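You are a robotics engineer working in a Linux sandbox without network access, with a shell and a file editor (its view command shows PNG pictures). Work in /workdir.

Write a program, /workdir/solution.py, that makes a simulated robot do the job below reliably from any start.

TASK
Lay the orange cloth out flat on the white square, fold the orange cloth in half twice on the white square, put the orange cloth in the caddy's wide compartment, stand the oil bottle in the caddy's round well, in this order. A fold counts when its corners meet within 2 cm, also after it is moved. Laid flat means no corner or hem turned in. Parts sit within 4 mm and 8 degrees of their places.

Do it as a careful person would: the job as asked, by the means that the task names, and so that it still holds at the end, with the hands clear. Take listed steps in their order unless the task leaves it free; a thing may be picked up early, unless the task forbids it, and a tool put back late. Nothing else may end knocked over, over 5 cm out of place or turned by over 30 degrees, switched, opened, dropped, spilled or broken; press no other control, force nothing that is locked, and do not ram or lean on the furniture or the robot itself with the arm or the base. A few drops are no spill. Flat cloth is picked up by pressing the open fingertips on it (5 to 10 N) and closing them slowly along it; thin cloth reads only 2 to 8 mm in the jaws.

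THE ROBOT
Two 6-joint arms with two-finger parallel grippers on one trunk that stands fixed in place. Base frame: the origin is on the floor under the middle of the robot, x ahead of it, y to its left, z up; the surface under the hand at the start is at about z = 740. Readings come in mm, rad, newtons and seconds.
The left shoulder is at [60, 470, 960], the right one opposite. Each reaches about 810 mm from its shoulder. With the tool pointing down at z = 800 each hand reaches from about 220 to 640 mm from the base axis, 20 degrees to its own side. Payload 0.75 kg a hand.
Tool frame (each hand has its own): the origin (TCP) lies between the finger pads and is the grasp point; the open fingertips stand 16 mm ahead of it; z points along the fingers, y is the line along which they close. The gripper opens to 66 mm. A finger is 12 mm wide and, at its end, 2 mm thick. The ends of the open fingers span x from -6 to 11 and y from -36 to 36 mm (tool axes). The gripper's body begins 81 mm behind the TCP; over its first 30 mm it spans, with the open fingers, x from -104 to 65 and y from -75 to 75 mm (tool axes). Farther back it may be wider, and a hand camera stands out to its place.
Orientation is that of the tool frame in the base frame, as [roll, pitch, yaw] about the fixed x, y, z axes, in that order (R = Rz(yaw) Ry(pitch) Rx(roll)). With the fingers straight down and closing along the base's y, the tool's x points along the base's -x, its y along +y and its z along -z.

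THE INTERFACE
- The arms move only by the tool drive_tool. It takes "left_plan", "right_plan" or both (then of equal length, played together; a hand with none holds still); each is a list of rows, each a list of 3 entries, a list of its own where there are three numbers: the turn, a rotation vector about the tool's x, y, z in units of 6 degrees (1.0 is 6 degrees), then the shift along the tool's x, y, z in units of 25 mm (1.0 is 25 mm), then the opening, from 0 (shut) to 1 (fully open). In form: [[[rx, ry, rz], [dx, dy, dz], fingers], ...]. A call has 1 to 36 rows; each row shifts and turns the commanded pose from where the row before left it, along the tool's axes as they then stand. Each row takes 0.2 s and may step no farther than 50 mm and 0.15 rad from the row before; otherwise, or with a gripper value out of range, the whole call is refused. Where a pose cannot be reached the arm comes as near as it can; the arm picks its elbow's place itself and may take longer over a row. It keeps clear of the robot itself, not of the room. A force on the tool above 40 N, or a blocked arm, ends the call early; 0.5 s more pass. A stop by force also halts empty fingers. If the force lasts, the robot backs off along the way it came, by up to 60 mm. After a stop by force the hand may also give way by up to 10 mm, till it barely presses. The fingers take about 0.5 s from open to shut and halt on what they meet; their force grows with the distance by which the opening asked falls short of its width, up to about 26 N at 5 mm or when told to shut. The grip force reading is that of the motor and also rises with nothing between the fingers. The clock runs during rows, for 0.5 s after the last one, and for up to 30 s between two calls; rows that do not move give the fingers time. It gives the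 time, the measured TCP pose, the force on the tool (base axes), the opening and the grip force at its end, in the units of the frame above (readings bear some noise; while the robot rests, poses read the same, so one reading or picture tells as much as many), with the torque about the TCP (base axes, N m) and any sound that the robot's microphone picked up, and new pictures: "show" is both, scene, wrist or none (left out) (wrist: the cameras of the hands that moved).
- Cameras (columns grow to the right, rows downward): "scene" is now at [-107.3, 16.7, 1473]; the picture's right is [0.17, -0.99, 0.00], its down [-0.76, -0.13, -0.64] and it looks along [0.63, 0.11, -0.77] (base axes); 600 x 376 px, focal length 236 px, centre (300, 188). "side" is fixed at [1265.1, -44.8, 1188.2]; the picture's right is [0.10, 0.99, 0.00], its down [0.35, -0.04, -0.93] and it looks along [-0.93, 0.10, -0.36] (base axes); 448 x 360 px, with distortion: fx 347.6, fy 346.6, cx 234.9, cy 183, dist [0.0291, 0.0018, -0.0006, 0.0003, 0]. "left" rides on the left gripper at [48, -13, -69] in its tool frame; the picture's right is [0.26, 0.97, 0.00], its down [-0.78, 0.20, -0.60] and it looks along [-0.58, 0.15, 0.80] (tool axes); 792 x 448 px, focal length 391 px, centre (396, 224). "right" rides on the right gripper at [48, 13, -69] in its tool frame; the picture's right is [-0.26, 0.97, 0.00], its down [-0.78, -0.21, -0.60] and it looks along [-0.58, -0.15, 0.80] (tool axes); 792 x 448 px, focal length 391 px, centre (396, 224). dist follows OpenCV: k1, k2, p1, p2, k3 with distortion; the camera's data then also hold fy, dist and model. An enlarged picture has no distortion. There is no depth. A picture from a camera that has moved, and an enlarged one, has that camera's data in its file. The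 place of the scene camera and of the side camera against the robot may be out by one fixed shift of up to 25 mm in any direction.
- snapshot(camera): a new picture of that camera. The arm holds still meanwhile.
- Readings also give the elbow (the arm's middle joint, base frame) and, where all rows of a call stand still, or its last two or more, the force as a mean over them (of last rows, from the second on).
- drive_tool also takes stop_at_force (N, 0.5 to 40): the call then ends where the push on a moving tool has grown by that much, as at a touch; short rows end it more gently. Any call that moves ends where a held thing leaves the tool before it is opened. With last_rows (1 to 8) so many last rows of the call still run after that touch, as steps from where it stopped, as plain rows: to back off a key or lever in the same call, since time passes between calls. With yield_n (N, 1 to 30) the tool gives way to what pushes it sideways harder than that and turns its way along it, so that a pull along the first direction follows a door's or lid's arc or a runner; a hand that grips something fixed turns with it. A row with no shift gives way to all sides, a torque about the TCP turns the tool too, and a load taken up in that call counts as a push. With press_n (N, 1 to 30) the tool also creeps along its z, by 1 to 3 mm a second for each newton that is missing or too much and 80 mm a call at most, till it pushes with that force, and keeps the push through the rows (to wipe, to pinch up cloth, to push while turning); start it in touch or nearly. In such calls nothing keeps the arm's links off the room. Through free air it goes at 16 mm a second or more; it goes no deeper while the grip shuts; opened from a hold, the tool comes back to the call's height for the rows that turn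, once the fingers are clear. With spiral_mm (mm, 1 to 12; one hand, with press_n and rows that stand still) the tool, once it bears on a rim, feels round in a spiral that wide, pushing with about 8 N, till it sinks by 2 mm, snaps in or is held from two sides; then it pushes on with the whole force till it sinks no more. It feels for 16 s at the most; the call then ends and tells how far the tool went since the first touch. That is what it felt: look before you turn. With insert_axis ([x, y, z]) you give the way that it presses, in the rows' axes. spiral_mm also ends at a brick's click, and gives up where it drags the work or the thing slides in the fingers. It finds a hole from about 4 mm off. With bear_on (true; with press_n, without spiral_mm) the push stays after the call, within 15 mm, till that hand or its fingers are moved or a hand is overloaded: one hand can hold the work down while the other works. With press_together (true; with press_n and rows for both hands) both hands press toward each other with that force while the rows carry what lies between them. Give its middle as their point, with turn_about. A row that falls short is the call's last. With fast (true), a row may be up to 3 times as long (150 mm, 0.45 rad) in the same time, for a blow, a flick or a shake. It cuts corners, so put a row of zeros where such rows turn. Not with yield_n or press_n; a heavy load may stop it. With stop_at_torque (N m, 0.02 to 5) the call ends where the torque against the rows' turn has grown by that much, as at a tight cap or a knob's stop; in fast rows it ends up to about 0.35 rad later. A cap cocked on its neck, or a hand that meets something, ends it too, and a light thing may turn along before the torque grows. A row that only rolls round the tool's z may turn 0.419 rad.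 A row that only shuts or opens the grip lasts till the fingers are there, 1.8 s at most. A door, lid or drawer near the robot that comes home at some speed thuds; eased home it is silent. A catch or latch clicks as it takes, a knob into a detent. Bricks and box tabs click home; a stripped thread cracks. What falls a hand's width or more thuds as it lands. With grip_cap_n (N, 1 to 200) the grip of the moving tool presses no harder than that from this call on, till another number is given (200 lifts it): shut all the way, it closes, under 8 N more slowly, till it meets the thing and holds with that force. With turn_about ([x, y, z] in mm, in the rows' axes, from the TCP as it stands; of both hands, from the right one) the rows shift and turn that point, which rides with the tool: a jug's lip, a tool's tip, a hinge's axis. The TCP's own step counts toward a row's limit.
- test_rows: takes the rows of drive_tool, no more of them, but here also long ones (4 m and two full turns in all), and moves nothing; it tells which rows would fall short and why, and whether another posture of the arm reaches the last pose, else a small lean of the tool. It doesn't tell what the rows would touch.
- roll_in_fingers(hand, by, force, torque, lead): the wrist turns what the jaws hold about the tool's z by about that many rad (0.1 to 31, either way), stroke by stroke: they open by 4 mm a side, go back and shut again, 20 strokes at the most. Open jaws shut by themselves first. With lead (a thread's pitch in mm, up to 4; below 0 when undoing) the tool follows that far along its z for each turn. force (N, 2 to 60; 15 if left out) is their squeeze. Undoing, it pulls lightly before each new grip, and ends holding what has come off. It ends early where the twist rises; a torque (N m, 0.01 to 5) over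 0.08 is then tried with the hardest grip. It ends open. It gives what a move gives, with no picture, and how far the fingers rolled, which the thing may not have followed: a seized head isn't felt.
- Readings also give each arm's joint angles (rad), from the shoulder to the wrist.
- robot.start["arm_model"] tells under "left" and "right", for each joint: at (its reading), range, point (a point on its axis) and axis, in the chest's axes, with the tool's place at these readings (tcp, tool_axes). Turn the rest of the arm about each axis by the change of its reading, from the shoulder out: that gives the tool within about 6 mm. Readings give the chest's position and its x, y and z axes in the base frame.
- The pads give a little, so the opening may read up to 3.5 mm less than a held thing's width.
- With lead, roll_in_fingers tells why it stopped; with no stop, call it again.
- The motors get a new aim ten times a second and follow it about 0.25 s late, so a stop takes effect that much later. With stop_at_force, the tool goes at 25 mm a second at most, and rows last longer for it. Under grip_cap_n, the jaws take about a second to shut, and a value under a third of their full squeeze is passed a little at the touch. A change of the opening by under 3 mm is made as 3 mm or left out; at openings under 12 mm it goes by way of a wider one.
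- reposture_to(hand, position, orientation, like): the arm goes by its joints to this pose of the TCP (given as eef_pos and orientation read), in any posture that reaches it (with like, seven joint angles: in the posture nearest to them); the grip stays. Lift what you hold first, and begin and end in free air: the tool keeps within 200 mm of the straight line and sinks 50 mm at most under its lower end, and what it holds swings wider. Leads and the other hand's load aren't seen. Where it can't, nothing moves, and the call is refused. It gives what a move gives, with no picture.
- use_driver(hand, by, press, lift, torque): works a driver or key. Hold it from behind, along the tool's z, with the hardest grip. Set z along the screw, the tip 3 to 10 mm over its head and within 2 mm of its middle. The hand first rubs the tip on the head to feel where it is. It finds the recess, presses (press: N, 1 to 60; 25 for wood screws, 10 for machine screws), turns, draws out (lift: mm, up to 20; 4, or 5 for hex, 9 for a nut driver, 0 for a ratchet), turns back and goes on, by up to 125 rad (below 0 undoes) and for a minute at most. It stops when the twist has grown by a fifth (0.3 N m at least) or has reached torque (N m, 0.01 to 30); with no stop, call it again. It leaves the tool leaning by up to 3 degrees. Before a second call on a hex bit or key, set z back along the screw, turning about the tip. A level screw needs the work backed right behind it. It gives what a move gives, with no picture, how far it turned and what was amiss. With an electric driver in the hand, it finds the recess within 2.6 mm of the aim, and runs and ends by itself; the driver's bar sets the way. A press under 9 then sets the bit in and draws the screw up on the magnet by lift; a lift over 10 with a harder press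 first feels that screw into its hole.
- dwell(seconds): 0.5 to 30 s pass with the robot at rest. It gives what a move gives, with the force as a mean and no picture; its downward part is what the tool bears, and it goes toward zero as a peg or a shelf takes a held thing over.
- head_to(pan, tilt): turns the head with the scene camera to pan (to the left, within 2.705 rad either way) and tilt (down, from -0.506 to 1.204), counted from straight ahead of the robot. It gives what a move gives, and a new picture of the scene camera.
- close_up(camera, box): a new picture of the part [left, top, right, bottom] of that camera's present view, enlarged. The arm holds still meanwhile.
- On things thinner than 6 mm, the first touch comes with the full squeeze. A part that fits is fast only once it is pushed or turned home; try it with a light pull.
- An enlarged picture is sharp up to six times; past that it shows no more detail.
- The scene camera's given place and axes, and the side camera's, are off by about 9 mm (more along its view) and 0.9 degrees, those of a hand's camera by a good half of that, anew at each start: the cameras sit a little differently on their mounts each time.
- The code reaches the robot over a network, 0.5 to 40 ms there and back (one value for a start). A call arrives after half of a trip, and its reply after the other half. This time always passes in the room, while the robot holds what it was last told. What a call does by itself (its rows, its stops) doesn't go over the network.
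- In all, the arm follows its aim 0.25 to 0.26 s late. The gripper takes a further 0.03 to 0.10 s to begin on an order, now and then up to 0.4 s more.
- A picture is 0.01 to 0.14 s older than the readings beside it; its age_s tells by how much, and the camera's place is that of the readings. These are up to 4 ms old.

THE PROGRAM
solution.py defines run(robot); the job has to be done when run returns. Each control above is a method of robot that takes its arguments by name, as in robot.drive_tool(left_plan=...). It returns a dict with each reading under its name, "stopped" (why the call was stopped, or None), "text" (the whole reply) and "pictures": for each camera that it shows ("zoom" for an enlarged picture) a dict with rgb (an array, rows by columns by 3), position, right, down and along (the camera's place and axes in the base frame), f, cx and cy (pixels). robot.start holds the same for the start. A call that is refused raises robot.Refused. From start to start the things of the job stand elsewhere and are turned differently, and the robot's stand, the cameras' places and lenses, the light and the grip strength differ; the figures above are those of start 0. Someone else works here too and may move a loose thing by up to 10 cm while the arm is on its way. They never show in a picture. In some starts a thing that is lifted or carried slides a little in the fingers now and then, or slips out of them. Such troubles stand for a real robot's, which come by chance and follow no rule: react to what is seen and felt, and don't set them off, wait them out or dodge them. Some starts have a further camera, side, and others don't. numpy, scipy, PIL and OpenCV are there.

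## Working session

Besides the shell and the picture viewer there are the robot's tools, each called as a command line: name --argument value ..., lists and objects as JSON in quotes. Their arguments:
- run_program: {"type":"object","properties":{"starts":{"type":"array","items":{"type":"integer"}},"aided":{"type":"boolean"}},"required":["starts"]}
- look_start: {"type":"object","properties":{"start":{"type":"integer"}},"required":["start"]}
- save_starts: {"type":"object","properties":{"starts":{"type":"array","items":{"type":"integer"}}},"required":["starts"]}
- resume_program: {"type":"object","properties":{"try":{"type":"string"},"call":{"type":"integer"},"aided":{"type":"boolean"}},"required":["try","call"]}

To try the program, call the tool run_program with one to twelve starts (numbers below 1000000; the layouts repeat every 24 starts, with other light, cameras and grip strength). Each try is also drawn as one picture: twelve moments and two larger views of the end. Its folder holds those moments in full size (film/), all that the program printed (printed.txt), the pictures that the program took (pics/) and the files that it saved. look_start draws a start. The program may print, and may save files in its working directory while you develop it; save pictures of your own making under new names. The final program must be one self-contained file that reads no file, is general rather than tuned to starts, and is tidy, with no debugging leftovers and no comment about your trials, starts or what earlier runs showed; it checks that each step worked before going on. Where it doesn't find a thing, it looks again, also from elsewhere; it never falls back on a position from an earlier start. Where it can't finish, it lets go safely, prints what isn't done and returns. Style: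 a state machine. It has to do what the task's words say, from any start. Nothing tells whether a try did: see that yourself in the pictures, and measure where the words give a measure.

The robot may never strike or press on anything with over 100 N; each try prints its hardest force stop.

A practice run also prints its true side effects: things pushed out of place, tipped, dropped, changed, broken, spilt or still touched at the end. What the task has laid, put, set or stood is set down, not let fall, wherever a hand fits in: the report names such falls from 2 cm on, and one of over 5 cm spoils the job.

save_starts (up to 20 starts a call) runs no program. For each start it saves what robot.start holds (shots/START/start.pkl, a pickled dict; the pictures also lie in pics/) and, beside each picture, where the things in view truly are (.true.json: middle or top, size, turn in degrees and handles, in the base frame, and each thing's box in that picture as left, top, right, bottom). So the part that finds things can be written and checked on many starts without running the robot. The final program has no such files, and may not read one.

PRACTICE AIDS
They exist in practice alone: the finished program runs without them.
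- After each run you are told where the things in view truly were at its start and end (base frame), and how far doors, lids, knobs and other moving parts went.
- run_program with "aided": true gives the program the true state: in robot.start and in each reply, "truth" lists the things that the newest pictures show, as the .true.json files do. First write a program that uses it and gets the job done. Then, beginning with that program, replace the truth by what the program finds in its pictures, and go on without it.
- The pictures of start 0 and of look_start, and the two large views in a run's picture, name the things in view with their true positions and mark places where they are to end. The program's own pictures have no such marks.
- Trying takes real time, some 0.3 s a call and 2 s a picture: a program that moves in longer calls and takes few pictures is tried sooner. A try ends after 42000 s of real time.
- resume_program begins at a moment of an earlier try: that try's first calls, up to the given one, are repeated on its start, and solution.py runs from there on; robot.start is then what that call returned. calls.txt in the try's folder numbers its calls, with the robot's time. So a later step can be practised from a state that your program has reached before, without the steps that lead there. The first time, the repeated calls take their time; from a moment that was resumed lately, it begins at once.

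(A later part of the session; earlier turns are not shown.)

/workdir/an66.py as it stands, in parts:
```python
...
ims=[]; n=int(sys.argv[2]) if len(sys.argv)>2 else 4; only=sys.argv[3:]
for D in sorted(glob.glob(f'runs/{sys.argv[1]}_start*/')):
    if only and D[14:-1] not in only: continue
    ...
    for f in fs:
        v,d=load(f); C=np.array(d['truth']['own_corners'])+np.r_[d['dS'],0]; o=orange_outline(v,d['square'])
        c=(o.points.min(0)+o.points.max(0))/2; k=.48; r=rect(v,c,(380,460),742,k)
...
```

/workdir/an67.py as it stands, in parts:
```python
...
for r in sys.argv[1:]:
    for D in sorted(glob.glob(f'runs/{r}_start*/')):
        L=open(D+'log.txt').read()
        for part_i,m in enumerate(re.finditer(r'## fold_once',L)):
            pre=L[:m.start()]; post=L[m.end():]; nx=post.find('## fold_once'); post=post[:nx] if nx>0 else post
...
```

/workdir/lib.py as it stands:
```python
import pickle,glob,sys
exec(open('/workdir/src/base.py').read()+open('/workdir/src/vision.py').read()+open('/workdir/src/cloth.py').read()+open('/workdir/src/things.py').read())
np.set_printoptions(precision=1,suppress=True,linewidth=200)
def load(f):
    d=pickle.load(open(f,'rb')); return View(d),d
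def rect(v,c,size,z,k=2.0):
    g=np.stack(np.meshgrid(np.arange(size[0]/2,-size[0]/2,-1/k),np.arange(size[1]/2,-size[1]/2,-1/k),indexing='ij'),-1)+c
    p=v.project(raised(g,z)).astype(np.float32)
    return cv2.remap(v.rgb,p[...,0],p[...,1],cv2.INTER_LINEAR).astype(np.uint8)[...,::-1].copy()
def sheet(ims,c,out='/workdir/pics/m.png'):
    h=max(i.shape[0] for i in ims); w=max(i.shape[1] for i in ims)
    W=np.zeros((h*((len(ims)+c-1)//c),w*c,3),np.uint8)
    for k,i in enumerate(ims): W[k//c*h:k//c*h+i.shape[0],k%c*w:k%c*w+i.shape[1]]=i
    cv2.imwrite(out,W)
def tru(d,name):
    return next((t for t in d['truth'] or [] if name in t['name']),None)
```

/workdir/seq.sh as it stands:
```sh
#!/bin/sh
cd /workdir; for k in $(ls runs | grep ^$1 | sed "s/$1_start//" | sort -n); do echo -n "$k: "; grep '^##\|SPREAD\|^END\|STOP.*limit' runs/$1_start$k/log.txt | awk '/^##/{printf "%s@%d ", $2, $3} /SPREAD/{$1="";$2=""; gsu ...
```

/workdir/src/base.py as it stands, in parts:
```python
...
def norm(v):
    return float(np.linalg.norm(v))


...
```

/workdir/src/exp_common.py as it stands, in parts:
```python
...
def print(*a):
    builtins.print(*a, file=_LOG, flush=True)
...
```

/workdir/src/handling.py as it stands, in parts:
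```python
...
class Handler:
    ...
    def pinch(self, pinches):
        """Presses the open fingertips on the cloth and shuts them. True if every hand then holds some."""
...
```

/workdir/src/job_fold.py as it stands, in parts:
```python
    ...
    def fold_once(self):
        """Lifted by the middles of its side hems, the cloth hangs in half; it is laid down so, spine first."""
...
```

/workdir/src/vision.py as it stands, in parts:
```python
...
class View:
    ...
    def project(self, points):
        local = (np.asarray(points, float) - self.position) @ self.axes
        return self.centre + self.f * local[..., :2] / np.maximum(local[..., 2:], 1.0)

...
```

```bash
cd /workdir; ./seq.sh 061 | sed 's/\[[0-9]*,[0-9]*,[0-9]*,[0-9]*,[0-9]*,\([0-9]*\)\]/[\1]/g; s/@[0-9]*//g'; python3 an67.py 061; for k in 60 61 62 63 64 65 66 67 68 69 70 71; do echo -n "$k: "; grep 'SCOOP depth\|REL check_scooped\|REL check_quarter' runs/061_start$k/log.txt | awk '/SCOOP/{printf "d%s w%s ", $3, $5} /REL/{printf "[%s] ", $NF}'; echo; done
```

```text
60: tip t apex TOW hem AWAY smooth tug fold_once fold_twice [317] pat_corner quarter [10] spine [9] [10] shake_out tip t drop_anchor tip t apex TOW tip t apex TOW tip t apex TOW smooth tug hem AWAY smooth fold_once fold_twice [320] pat_corner quarter [25] spine quarter [25] spine quarter [25] spine quarter [26] spine END
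61: tip t drop_anchor tip t apex TOW smooth smooth hem AWAY smooth smooth hem AWAY smooth fold_once fold_twice [318] pat_corner quarter [19] spine [18] [18] shake_out t apex TOW smooth tug fold_once fold_twice [288] pat_corner quarter [14] spine stow_cloth stowed [16] [16] END
62: tip t apex TOW hem AWAY smooth fold_once fold_twice [316] pat_corner quarter [13] spine [13] [13] shake_out tip t drop_anchor tip t apex TOW smooth hem AWAY smooth fold_once fold_twice [317] pat_corner quarter [17] spine [16] [15] shake_out t drop_anchor tip t drop_anchor tip t apex TOW smooth smooth hem AWAY smooth fold_once fold_twice [311] pat_corner quarter [61] spine stow_cloth stowed [49] [49] END
63: tip t drop_anchor tip t apex TOW hem TOW smooth hem AWAY smooth fold_once fold_twice [316] pat_corner quarter [7] spine [8] [8] shake_out t apex TOW hem TOW smooth tug tug fold_once fold_twice [293] pat_corner quarter [25] spine stow_cloth stowed [7] [7] END
64: tip t apex TOW hem TOW smooth hem AWAY smooth tug fold_once fold_twice [304] pat_corner quarter [25] spine [25] [26] shake_out tip t drop_anchor tip t drop_anchor tip t drop_anchor tip t apex TOW hem TOW smooth tug fold_once fold_twice [296] pat_corner quarter [13] spine stow_cloth stowed [15] [15] END
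65: tip tip t drop_anchor tip t apex TOW smooth hem AWAY smooth fold_once fold_twice [306] pat_corner quarter [45] spine [45] [45] shake_out t apex TOW smooth hem AWAY smooth fold_once fold_twice [295] pat_corner quarter [13] spine stow_cloth stowed [14] [14] END
66: tip t drop_anchor tip t apex TOW smooth hem AWAY smooth tug fold_once fold_twice [298] pat_corner quarter [12] spine [12] [12] shake_out tip t drop_anchor tip t apex TOW smooth tug fold_once fold_twice [301] pat_corner quarter [28] spine quarter [28] spine quarter [27] spine stow_cloth stowed [31] [31] END
67: tip t apex TOW smooth tug fold_once fold_twice [297] pat_corner quarter [12] spine [13] [13] shake_out tip t drop_anchor tip t drop_anchor tip t apex TOW tip t apex TOW smooth hem AWAY smooth tug fold_once fold_twice [300] pat_corner quarter [9] spine stow_cloth stowed [10] [10] END
68: tip tip tip t drop_anchor tip t apex TOW hem AWAY smooth smooth hem AWAY smooth hem AWAY smooth smooth hem AWAY smooth smooth hem AWAY smooth tug fold_once fold_twice [301] pat_corner quarter [27] spine stow_cloth stowed [22] [22] END
69: tip tip t drop_anchor tip t apex TOW smooth smooth hem TOW smooth hem AWAY smooth smooth hem AWAY smooth hem AWAY smooth tug fold_once fold_twice [313] pat_corner quarter [14] spine [13] [11] shake_out tip t drop_anchor tip t drop_anchor tip t apex TOW smooth tug fold_once fold_twice [310] pat_corner quarter [16] spine stow_cloth stowed [13] [13] END
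70: tip tip t drop_anchor tip t drop_anchor tip t apex TOW tip t apex TOW smooth tug fold_once fold_twice [296] pat_corner quarter [16] spine [15] [14] shake_out t apex TOW hem AWAY smooth tug fold_once fold_twice [315] pat_corner quarter [39] spine quarter [39] spine quarter [38] spine quarter [38] spine END
71: tip tip t apex TOW hem TOW smooth hem AWAY smooth tug tug fold_once fold_twice [319] pat_corner quarter [14] spine [14] [14] shake_out tip t drop_anchor tip t drop_anchor tip t drop_anchor tip t apex TOW tip t apex TOW smooth smooth hem TOW smooth tug fold_once fold_twice [331] pat_corner quarter [41] spine quarter [41] spine quarter [41] spine quarter [41] spine END
061/60 n1+1 cut  6  4  0  0 sd 292 298 | r  4,  5, 2 l  0, -3,10 |   3,  3, 1  -6, -2, 2  -2,  3, 7 = 10 
061/60 n4+2 cut  0 -0  1  2 sd 277 289 | r  4, -4, 2 l -5,-13,15 |   2, -4, 3 -20,  8, 3  -6, -8, 5 = 25 *
061/61 n1+2 cut  1  0  4  1 sd 287 287 | r  0,  4,13 l  3, -3, 3 |   1,  2, 2  -8,-15, 5   0, -5, 8 = 19 
061/61 n2+2 cut  3  0  1  3 sd 306 317 | r  4,  9,15 l  1,  1, 9 |   1, -1, 2   7, -3, 3  10,  0,11 = 14 |   0, -1, 4   8, -3, 5  10,  0,13 = 16 
061/62 n1+1 cut  5  3  4  0 sd 291 295 | r  6,  5, 7 l  2, -1, 2 |   1,  3, 4 -11,  6, 4  -4, -5, 5 = 13 
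061/62 n2+2 cut  5 -0  1  1 sd 296 294 | r  0, -3,16 l  0,-11,13 |  -2, -6, 9  -5,  2, 6  -2, -8,15 = 17 
061/62 n3+3 cut  6  2  1  2 sd 282 289 | r 48,-30, 0 l  2,  1,11 |  46,-32, 0  53,-21, 0  59,-13, 9 = 61 |  23,  2, 0  29, 27, 0  34, 35, 9 = 49 *
061/63 n2+1 cut  3 -0  4  1 sd 285 296 | r  8, -4, 3 l  5, -4,-1 |   3, -4, 2  -2, -7, 3   3, -6, 4 =  7 
061/63 n4+1 cut  8  0  3  2 sd 311 317 | r 15,-11,28 l -9,-15,20 |  20,-16, 3  15,-18, 4  16,-19, 7 = 25 |   5, -2, 4   2, -3, 6   3, -1, 7 =  7 *
061/64 n2+1 cut  0  2  4  2 sd 312 314 | r-15,-10,-2 l  5, -8, 0 | -11, -9,-1   8,  2, 5  11,  0, 7 = 25 *
061/64 n4+1 cut  3  4  9  4 sd 313 307 | r -1, -2, 0 l  1, -6, 1 |  -1, -4, 0  -2, -1,11   0, -1,13 = 13 |   1, -5, 1   1, -3,13   2, -2,15 = 15 
061/65 n1+1 cut  1  3  0  3 sd 312 307 | r  4, 13, 5 l -9, 11, 7 |   4, 11, 0 -15,-14,-3   1, 28, 4 = 45 *
061/65 n2+2 cut  4  4  4  2 sd 314 307 | r  7,  2, 3 l 10,  2,-6 |   6,  0, 2  -2, -5,12  -3,  2,12 = 13 |   5, -2, 2  -1, -4,13  -1,  6,12 = 14 
061/66 n1+1 cut  1  9  6  3 sd 317 314 | r  0, -3, 1 l  8, -7, 4 |   0, -6, 0  -9, -5, 7  -3, -4, 9 = 12 
061/66 n2+1 cut  4  2  6  4 sd 316 322 | r  5,  4, 1 l  2,  6, 0 |   5,  4, 1  -6, -2, 9  -3, 26, 9 = 28 |   7,  7, 0  -3,  3, 9   1, 28,14 = 31 *
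061/67 n1+0 cut  3  1  1  3 sd 312 315 | r  8,  4, 6 l  1,  1,13 |   5,  0, 2   5,  0, 4   9,  5, 7 = 12 
061/67 n3+1 cut  2  3  1  2 sd 322 316 | r  4, -4, 3 l  1, -6,10 |   2, -4, 3   3,  4, 3   5,  0, 8 =  9 |   4, -2, 2   3,  2, 3   4,  2, 9 = 10 
061/68 n1+5 cut  1  1 -0  3 sd 321 315 | r-10, 11,23 l 17, 17, 2 |  -1,  2, 7  -6,-11, 4 -10, 16, 8 = 27 |   1,  0, 7  -5,-10, 8 -10, 12, 9 = 22 *
061/69 n2+3 cut  3 -1  0  1 sd 293 289 | r  2, -4, 7 l  3, -5, 6 |   1, -6, 3   2, -8, 4   5,-10, 9 = 14 
061/69 n3+3 cut  2  1  1  2 sd 280 289 | r  5,  4, 0 l  3,  8, 5 |   2,  3, 0  -8, -9,-4   0,  1, 5 = 16 |   1,  1, 1  -7, -7,-1   1,  1, 7 = 13 
061/70 n2+0 cut  5  2  0  3 sd 319 316 | r  2,  6,18 l 15, -6, 2 |  -2,  0,14 -10, -2, 8 -11, -4,11 = 16 
061/70 n3+1 cut  1  2 -1  3 sd 298 291 | r -9, 11, 5 l  2, -6,18 |  -7,  8,11  26, 14, 0  28, 26, 9 = 39 *
061/71 n2+1 cut  4  6  4  0 sd 300 295 | r  0, -4,11 l  2,-10, 6 |  -2, -5, 2  -4,  8, 9  -2,  3,11 = 14 
061/71 n5+1 cut  1  6  2  3 sd 287 288 | r-18,-17,-7 l -1,-20,12 | -19,-16,-8   1, 20,-6   8,  3, 1 = 41 *
60: [10] d19 w5.7 [9] d14 w5.8 [10] [25] [25] [25] [26] 
61: [19] d14 w2.4 [18] d19 w2.4 [18] [14] 
62: [13] d9 w3.4 [13] d14 w3.8 [13] [17] d14 w3.8 [16] d19 w4.9 [15] [61] 
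63: [7] d14 w3.8 [8] d19 w4.8 [8] [25] 
64: [25] d14 w4.1 [25] d19 w5.0 [26] [13] 
65: [45] d14 w3.1 [45] d19 w3.0 [45] [13] 
66: [12] d9 w3.2 [12] d14 w9.0 [12] [28] [28] [27] 
67: [12] d9 w3.2 [13] d14 w3.6 [13] [9] 
68: [27] 
69: [14] d14 w3.9 [13] d19 w4.0 [11] [16] 
70: [16] d19 w5.9 [15] d14 w3.8 [14] [39] [39] [38] [38] 
71: [14] d14 w10.5 [14] d19 w4.2 [14] [41] [41] [41] [41] 
```

```bash
cd /workdir; cat > an68.py <<'E'
# an68.py RUN from to [tags]: views of the corner stack, with the true corners
from lib import *
rows=[]
for D in sorted(glob.glob(f'runs/{sys.argv[1]}_start*/')):
    for f in sorted(glob.glob(D+'v*corner_top.pkl')):
        n=int(f[len(D)+1:].split('_')[0]); d=load(f)[1]; C=np.array(d['truth']['own_corners'])
        rows.append((max(norm(a-b) for a in C for b in C),D,n))
rows.sort(reverse=True); ims=[]; ks=[int(k) for k in (sys.argv[4] if len(sys.argv)>4 else '01234')]; W=1800//len(ks) if len(ks)>2 else 600
for s,D,n in rows[int(sys.argv[2]):int(sys.argv[3])]:
    for k in ks:
        v,d=load(glob.glob(D+'v%02d_*.pkl'%(n+k))[0]); C=np.array(d['truth']['own_corners'])+np.r_[d['dS'],0]
        im=np.ascontiguousarray(v.rgb.astype(np.uint8)[...,::-1]); q=W/im.shape[1]; im=cv2.resize(im,None,fx=q,fy=q,interpolation=cv2.INTER_AREA)[:int(W*.62)]
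        for p in C: cv2.circle(im,tuple((v.project(p)*q).astype(int)),2,(255,0,0),-1)
        cv2.putText(im,'%s/%d %d'%(D[14:-1],n,s),(2,14),0,.5,(255,0,0),1); ims.append(im)
sheet(ims,1800//W)
E
python3 an68.py 061 0 6 0123
```

```text
(no output)
```

View /workdir/pics/m.png

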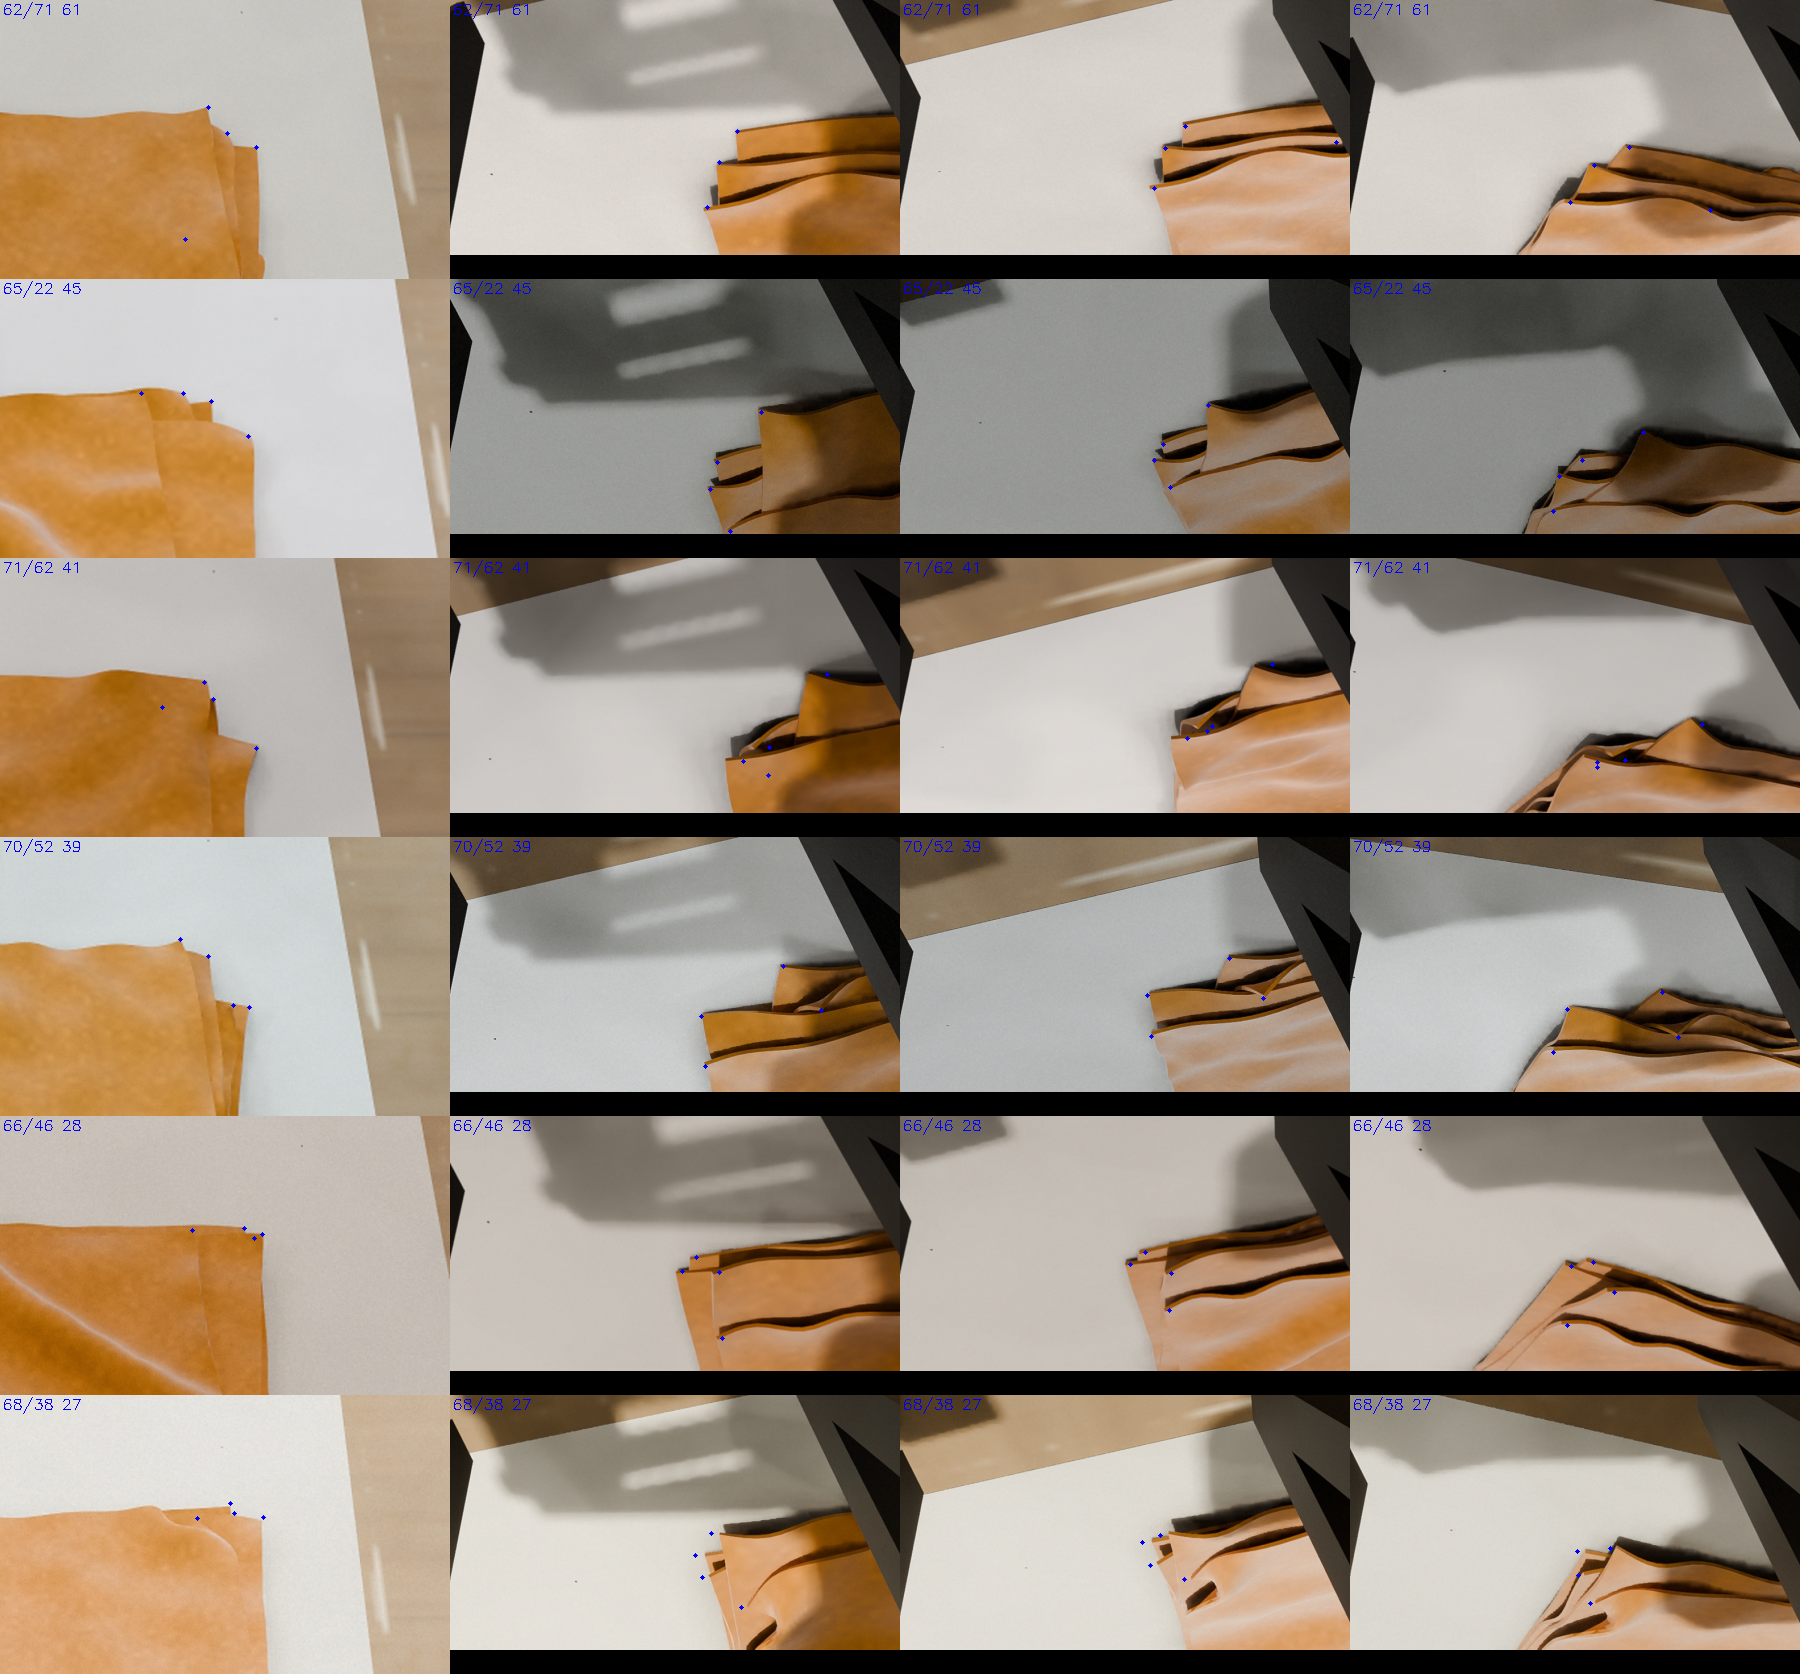

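```bash
cd /workdir; python3 an68.py 061 6 25 123 ; python3 - <<'E'
import sys; sys.argv=['','061','6','24','12']
s=open('/workdir/an68.py').read().replace("W=1800//len(ks) if len(ks)>2 else 600","W=450").replace("[:int(W*.62)]","[60:int(W*.57),150:]").replace("v.project(p)*q)","v.project(p)*q-[150,60])").replace("1800//W","6").replace("; im=cv2.resize(im,None,fx=q,fy=q,interpolation=cv2.INTER_AREA)[60:int(W*.57),150:]","; im=cv2.resize(im,None,fx=q,fy=q,interpolation=cv2.INTER_AREA)[60:int(W*.57),150:].copy()")
exec(s)
E
```

```text
(no output)
```

View /workdir/pics/m.png

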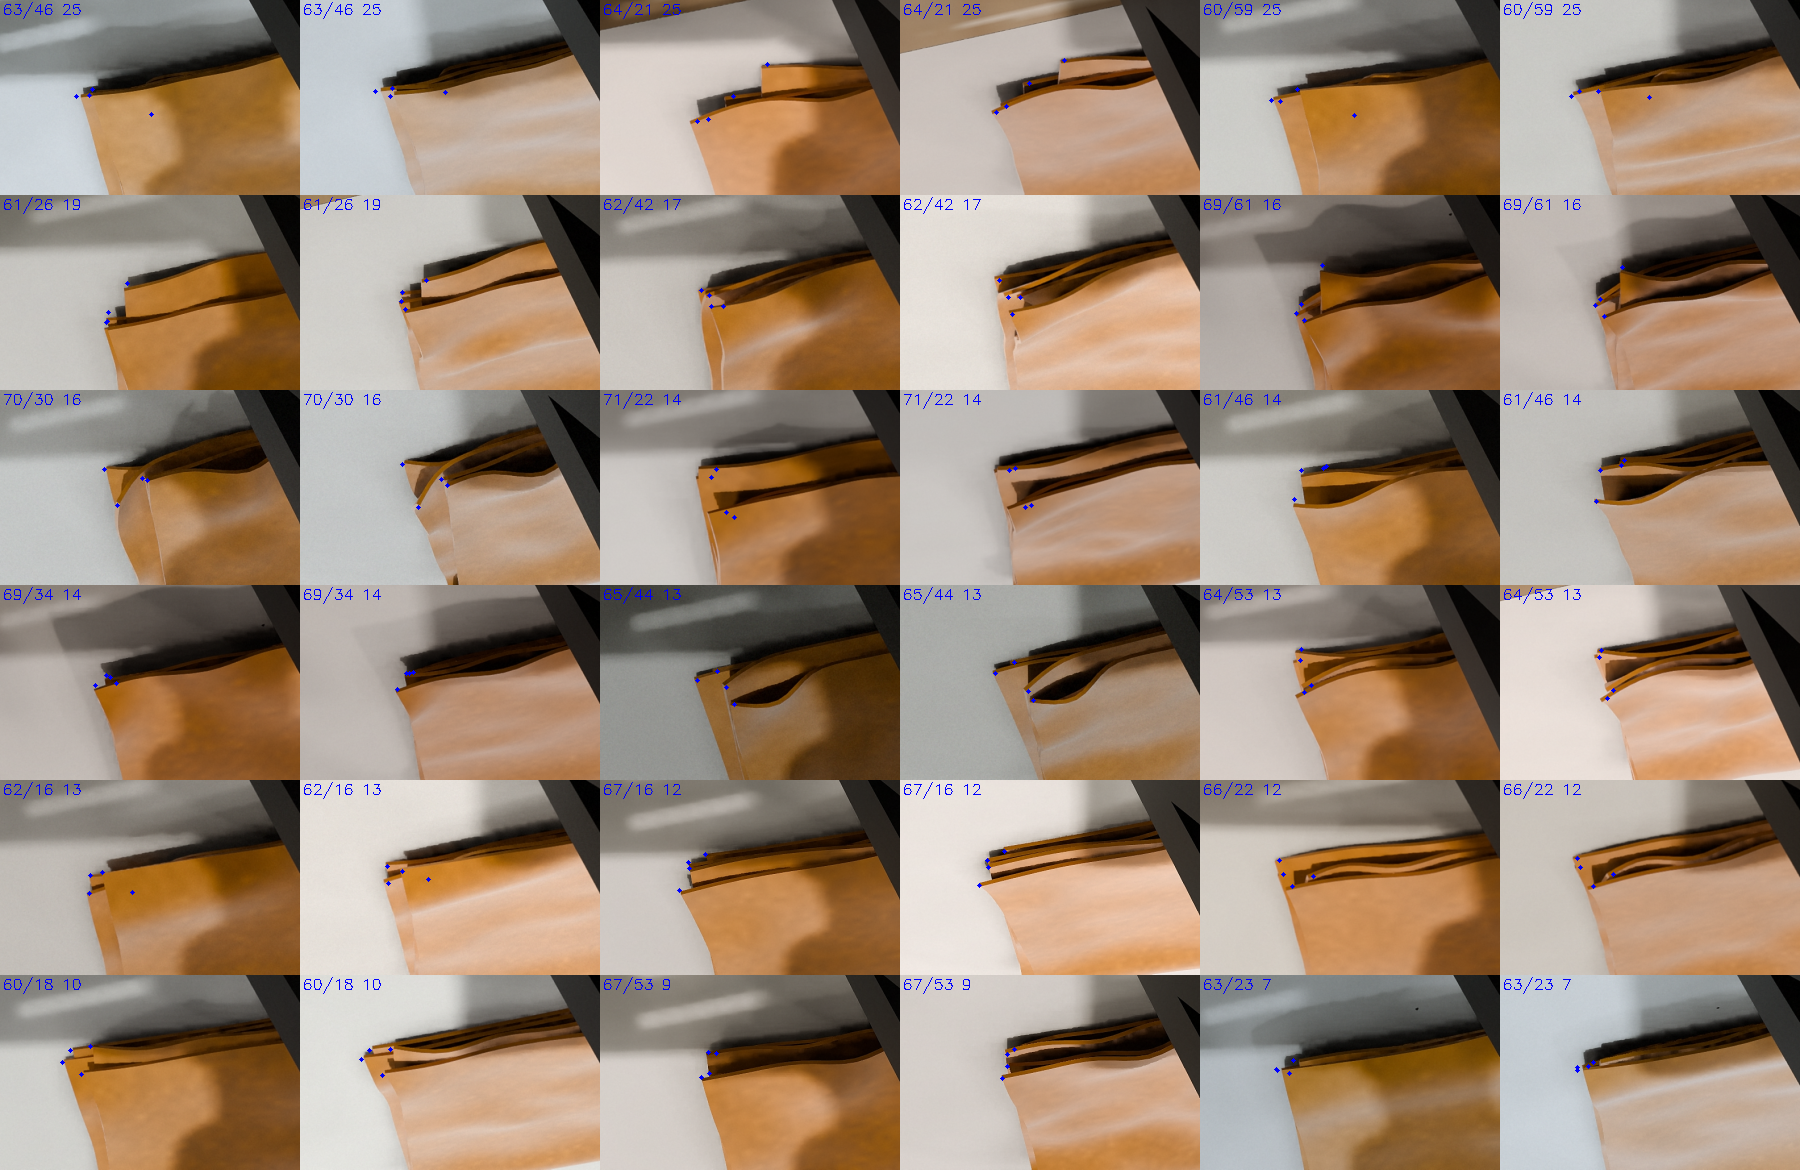

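```bash
cd /workdir; cat > an69.py <<'E'
# an69.py RUNS: fold-1 pleat placement vs the strip's offsets
import re,glob,sys,numpy as np
rows=[]
for r in sys.argv[1:]:
    for D in sorted(glob.glob(f'runs/{r}_start*/')):
        L=open(D+'log.txt').read()
        for m in re.finditer(r'## fold_once',L):
            pre=L[:m.start()]; post=L[m.end():]; nx=post.find('## pat_c'); post=post[:nx]
            h=re.search(r'REL check_half (\{.*?\})',post)
            if not h or '## survey' in post: continue
            h=eval(h.group(1)); lk=re.findall(r'LOOK (\d+) survey area \S+ (\[\[.*?\]\])',pre)[-1]; dS=np.array(re.search(r'dS \[(.*?)\]',L).group(1).split(),float)
            C=np.array(eval(lk[1]),float)[:,:2]+dS+.5; o=np.argsort(C[:,1]); R,Lf=C[o[:2]],C[o[2:]]
            sh=re.findall(r'shut_on<pinch.*?\| l \[(.*?)\].*? w(\S+) \| r \[(.*?)\].*? w(\S+)',post)
            if len(sh)!=1: print(D,'re-pinch'); continue
            sh=sh[0]; pl,pr=np.array(sh[0].split(),float),np.array(sh[2].split(),float)
            w=re.findall(r'lay<fold_once.*? w(\S+) \| r .*? w(\S+)',post)[-1]; P=eval(re.search(r'PINCH (.*)',post).group(1))
            tl,tr=(float(p[2].split()[3]) for p in P); al,ar=(float(p[2].split()[5]) for p in P)
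            el=pl[0]-Lf[:,0].mean(); er=pr[0]-R[:,0].mean(); xl=h['Tl'][0]-h['Bl'][0]; xr=h['Tr'][0]; y=(h['Tr'][1]+h['Tl'][1]-h['Bl'][1])/2
            rows.append((f'{r}/{D[14:-1]}/{lk[0]}',el,xl,float(sh[1]),float(w[0]),tl,al,np.ptp(Lf[:,0]),er,xr,float(sh[3]),float(w[1]),tr,ar,np.ptp(R[:,0]),y))
rows.sort(key=lambda r:r[-1])
for r in rows: print('%-11s L e%5.1f x%4d w%4.1f %3.1f t%5.2f a%.2f len%4d | R e%5.1f x%4d w%4.1f %3.1f t%5.2f a%.2f len%4d | y%5.1f'%r)
A=np.array([r[1:] for r in rows]); print('corr y vs el-er',np.corrcoef(A[:,-1],A[:,0]-A[:,7])[0,1],'sd',A[:,0].std(),A[:,7].std(),A[:,-1].std(), 'mean',A[:,0].mean(),A[:,7].mean())
E
python3 an69.py 056 057 060 061
```

```text
061/71/56   L e  3.3 x  -1 w 3.1 2.7 t-0.24 a0.00 len 289 | R e  1.5 x -18 w 2.9 2.1 t 0.30 a0.00 len 288 | y-18.5
061/62/65   L e  2.1 x   2 w 3.0 2.3 t-0.00 a0.00 len 288 | R e -8.5 x  48 w 4.6 2.3 t 0.00 a0.00 len 289 | y-14.5
061/63/40   L e  5.8 x  -9 w 2.7 2.7 t-0.00 a0.00 len 302 | R e -1.0 x  15 w 2.9 2.7 t 0.00 a0.00 len 312 | y-13.0
061/64/15   L e -2.3 x   5 w 2.7 2.7 t-0.00 a0.00 len 316 | R e  3.1 x -15 w 3.9 2.8 t 0.18 a0.00 len 317 | y -9.0
061/60/53   L e  3.1 x  -5 w 3.8 2.2 t-0.22 a0.00 len 278 | R e -0.4 x   4 w 2.2 2.1 t 0.20 a0.00 len 293 | y -8.5
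056/28/20   L e  1.4 x   4 w 8.4 2.2 t-0.00 a0.00 len 294 | R e -0.6 x   8 w 4.3 2.2 t 0.00 a0.00 len 309 | y -7.5
057/45/29   L e  4.1 x   3 w 4.2 2.2 t-0.00 a0.00 len 311 | R e  2.0 x  19 w 2.9 2.6 t 0.00 a0.00 len 308 | y -7.0
061/62/36   L e -0.6 x   0 w 3.0 2.7 t-0.00 a0.00 len 288 | R e  2.9 x   0 w 3.0 2.7 t 0.00 a0.00 len 284 | y -7.0
061/71/16   L e -1.2 x   2 w 3.6 2.7 t-0.24 a0.00 len 295 | R e  5.1 x   0 w 3.4 2.9 t 0.26 a0.00 len 290 | y -7.0
056/34/33   L e -0.3 x  -1 w 2.9 2.6 t-0.34 a0.00 len 294 | R e -2.2 x  21 w 2.9 2.6 t 0.36 a0.00 len 296 | y -6.5
057/47/14   L e  1.1 x  -2 w 3.8 2.2 t-0.20 a0.00 len 292 | R e  3.7 x   3 w 3.0 2.8 t 0.30 a0.00 len 297 | y -6.5
057/32/18   L e -2.0 x   3 w 2.7 2.4 t-0.00 a0.00 len 313 | R e  4.7 x   1 w 2.4 2.4 t 0.00 a0.00 len 306 | y -5.0
060/55/14   L e -0.7 x   3 w 3.1 2.7 t-0.00 a0.00 len 305 | R e -0.5 x   7 w 2.7 2.7 t 0.00 a0.00 len 309 | y -5.0
061/66/16   L e  0.5 x   8 w 2.2 2.2 t-0.34 a0.00 len 312 | R e  2.2 x   0 w 2.6 2.6 t 0.36 a0.00 len 314 | y -5.0
061/67/47   L e  2.6 x   1 w 3.2 2.9 t-0.00 a0.00 len 311 | R e  0.5 x   4 w 3.2 2.9 t 0.00 a0.00 len 308 | y -5.0
057/34/29   L e  0.5 x   3 w 2.9 2.6 t-0.36 a0.10 len 315 | R e -0.6 x   2 w 3.3 2.9 t 0.36 a0.10 len 315 | y -4.5
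060/58/10   L e -2.6 x   5 w 2.9 2.9 t-0.34 a0.21 len 310 | R e  2.6 x  -1 w 3.1 2.9 t 0.36 a0.00 len 306 | y -4.5
061/69/28   L e -0.8 x   3 w 2.8 2.8 t-0.00 a0.00 len 294 | R e  1.2 x   2 w 3.5 2.9 t 0.00 a0.00 len 294 | y -4.5
056/45/25   L e -2.0 x   2 w 2.9 2.9 t-0.00 a0.00 len 314 | R e  5.0 x  -1 w 3.2 2.9 t 0.00 a0.00 len 304 | y -4.0
060/54/30   L e  1.7 x   0 w 3.0 2.8 t-0.00 a0.00 len 288 | R e -0.3 x   3 w 3.4 2.8 t 0.00 a0.00 len 290 | y -4.0
061/63/17   L e  0.4 x   5 w 2.9 2.7 t-0.00 a0.00 len 289 | R e -4.1 x   8 w 2.7 2.7 t 0.00 a0.00 len 285 | y -4.0
061/64/47   L e  1.8 x   1 w 3.2 2.8 t-0.00 a0.00 len 310 | R e -0.2 x  -1 w 3.4 2.8 t 0.18 a0.00 len 314 | y -4.0
056/26/34   L e  0.9 x  -1 w 2.9 2.6 t-0.00 a0.00 len 285 | R e -2.7 x   4 w 2.9 2.6 t 0.12 a0.00 len 291 | y -3.5
060/57/10   L e  1.8 x   3 w 3.4 2.9 t-0.00 a0.00 len 316 | R e -1.2 x  -1 w 2.7 2.3 t 0.18 a0.00 len 314 | y -3.0
056/47/23   L e -0.5 x  -1 w 3.8 2.8 t-0.22 a0.00 len 294 | R e -0.2 x   3 w 2.8 2.8 t 0.28 a0.00 len 297 | y -1.5
061/70/24   L e  1.3 x  15 w 2.8 2.8 t-0.00 a0.00 len 312 | R e  2.2 x   2 w 4.2 2.8 t 0.00 a0.00 len 306 | y  0.0
057/36/15   L e  3.9 x   2 w 2.7 2.5 t-0.30 a0.00 len 316 | R e -5.2 x   9 w 2.8 2.7 t 0.30 a0.10 len 314 | y  0.5
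061/61/20   L e  0.9 x   3 w 2.7 2.4 t-0.02 a0.00 len 293 | R e -0.9 x   0 w 3.4 2.7 t 0.10 a0.00 len 289 | y  0.5
057/37/16   L e -1.4 x   3 w 3.8 2.9 t-0.02 a0.00 len 310 | R e -1.0 x   1 w 3.8 2.2 t 0.06 a0.00 len 310 | y  1.0
060/48/27   L e -3.4 x   4 w 2.8 2.8 t-0.00 a0.00 len 308 | R e  1.5 x   2 w 2.8 2.8 t 0.00 a0.00 len 301 | y  1.0
061/60/12   L e  3.0 x   0 w 3.1 2.7 t-0.30 a0.00 len 291 | R e -2.7 x   4 w 2.5 2.5 t 0.36 a0.00 len 294 | y  1.0
056/27/14   L e  4.5 x  13 w 8.6 2.0 t-0.00 a0.00 len 307 | R e -0.8 x   0 w 2.7 2.7 t 0.00 a0.00 len 312 | y  2.0
056/36/17   L e  1.6 x   4 w 2.7 2.7 t-0.32 a0.00 len 297 | R e -1.1 x   6 w 2.7 2.5 t 0.34 a0.00 len 297 | y  2.0
057/28/14   L e -0.4 x   4 w 8.2 2.2 t-0.00 a0.00 len 311 | R e -3.7 x   2 w 6.0 2.4 t 0.00 a0.00 len 307 | y  2.0
061/62/10   L e -0.1 x   2 w 2.7 2.7 t-0.00 a0.00 len 290 | R e -1.5 x   6 w 3.0 3.0 t 0.00 a0.00 len 290 | y  2.0
061/65/38   L e -1.4 x  10 w 3.0 2.8 t-0.00 a0.00 len 304 | R e -0.1 x   7 w 2.9 2.8 t 0.00 a0.00 len 306 | y  2.0
061/67/10   L e  1.5 x   1 w 3.2 2.9 t-0.00 a0.00 len 312 | R e -1.8 x   8 w 2.2 2.2 t 0.00 a0.00 len 312 | y  2.5
061/70/46   L e -0.7 x   2 w 3.1 2.8 t-0.00 a0.00 len 293 | R e  5.0 x  -9 w 4.2 2.1 t 0.00 a0.00 len 290 | y  2.5
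060/51/26   L e  0.2 x   6 w 2.7 2.7 t-0.00 a0.00 len 307 | R e  1.0 x  18 w 3.0 2.7 t 0.00 a0.00 len 302 | y  3.0
057/26/12   L e -2.3 x   3 w 2.6 2.6 t-0.00 a0.00 len 313 | R e  1.1 x   1 w 2.9 2.6 t 0.18 a0.00 len 312 | y  3.5
057/27/10   L e -2.8 x   6 w 3.1 2.7 t-0.00 a0.00 len 290 | R e -2.7 x   7 w 2.3 2.3 t 0.00 a0.00 len 297 | y  3.5
057/25/26   L e -1.1 x   9 w 2.9 2.9 t-0.00 a0.00 len 285 | R e  0.7 x   2 w 4.0 2.9 t 0.00 a0.00 len 291 | y  4.0
057/24/18   L e -1.6 x   6 w 5.0 2.2 t-0.00 a0.00 len 312 | R e  5.3 x   5 w 4.1 2.2 t 0.00 a0.00 len 310 | y  4.5
060/49/20   L e  2.5 x   1 w 4.1 2.9 t-0.00 a0.00 len 300 | R e  2.4 x   6 w 3.0 2.8 t 0.00 a0.00 len 310 | y  4.5
061/61/40   L e  2.1 x   1 w 3.1 2.7 t-0.00 a0.00 len 310 | R e  5.6 x   4 w 2.4 2.4 t 0.02 a0.00 len 306 | y  5.0
061/66/40   L e  4.6 x   2 w 2.6 2.6 t-0.32 a0.00 len 314 | R e -3.6 x   5 w 2.2 2.2 t 0.32 a0.10 len 313 | y  5.0
060/59/32   L e -1.4 x   2 w 3.0 2.8 t-0.16 a0.00 len 288 | R e  1.9 x  -2 w 2.8 2.8 t 0.00 a0.00 len 288 | y  5.5
061/69/55   L e  0.3 x   3 w 3.0 2.8 t-0.00 a0.00 len 290 | R e  2.0 x   5 w 3.5 2.3 t 0.00 a0.00 len 280 | y  6.0
060/52/25   L e -1.1 x   7 w 3.9 2.7 t-0.00 a0.00 len 308 | R e -0.4 x   7 w 4.3 2.3 t 0.00 a0.00 len 308 | y  6.5
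056/33/29   L e  1.9 x   3 w 2.8 2.8 t-0.00 a0.00 len 293 | R e  1.8 x   2 w 2.8 2.8 t 0.16 a0.00 len 289 | y  7.5
060/53/15   L e -1.5 x  63 w 4.7 2.2 t-0.00 a0.00 len 307 | R e -3.2 x   4 w 4.3 2.2 t 0.16 a0.00 len 306 | y  8.5
056/37/38   L e  2.2 x   8 w 2.9 2.6 t-0.26 a0.00 len 297 | R e  6.6 x  -7 w 4.2 2.9 t 0.14 a0.00 len 298 | y 10.5
056/25/22   L e  2.7 x -15 w 4.0 2.9 t-0.00 a0.00 len 287 | R e  2.0 x   2 w 3.2 2.9 t 0.00 a0.00 len 288 | y 11.5
061/65/16   L e  6.7 x  -9 w 3.1 2.8 t-0.00 a0.00 len 306 | R e  2.0 x   4 w 2.3 2.3 t 0.00 a0.00 len 309 | y 12.0
056/24/21   L e  2.7 x  29 w 2.3 1.3 t-0.00 a0.00 len 290 | R e -0.2 x   4 w 3.2 2.9 t 0.00 a0.00 len 292 | y 12.5
061/68/32   L e  5.2 x  17 w 4.3 2.7 t-0.00 a0.00 len 311 | R e  8.8 x -10 w 3.1 2.7 t 0.22 a0.00 len 296 | y 14.0
corr y vs el-er -0.1283541775782828 sd 2.305449815554619 3.098252881603971 6.758498051961497 mean 0.8339285714285651 0.5892857142857092
```

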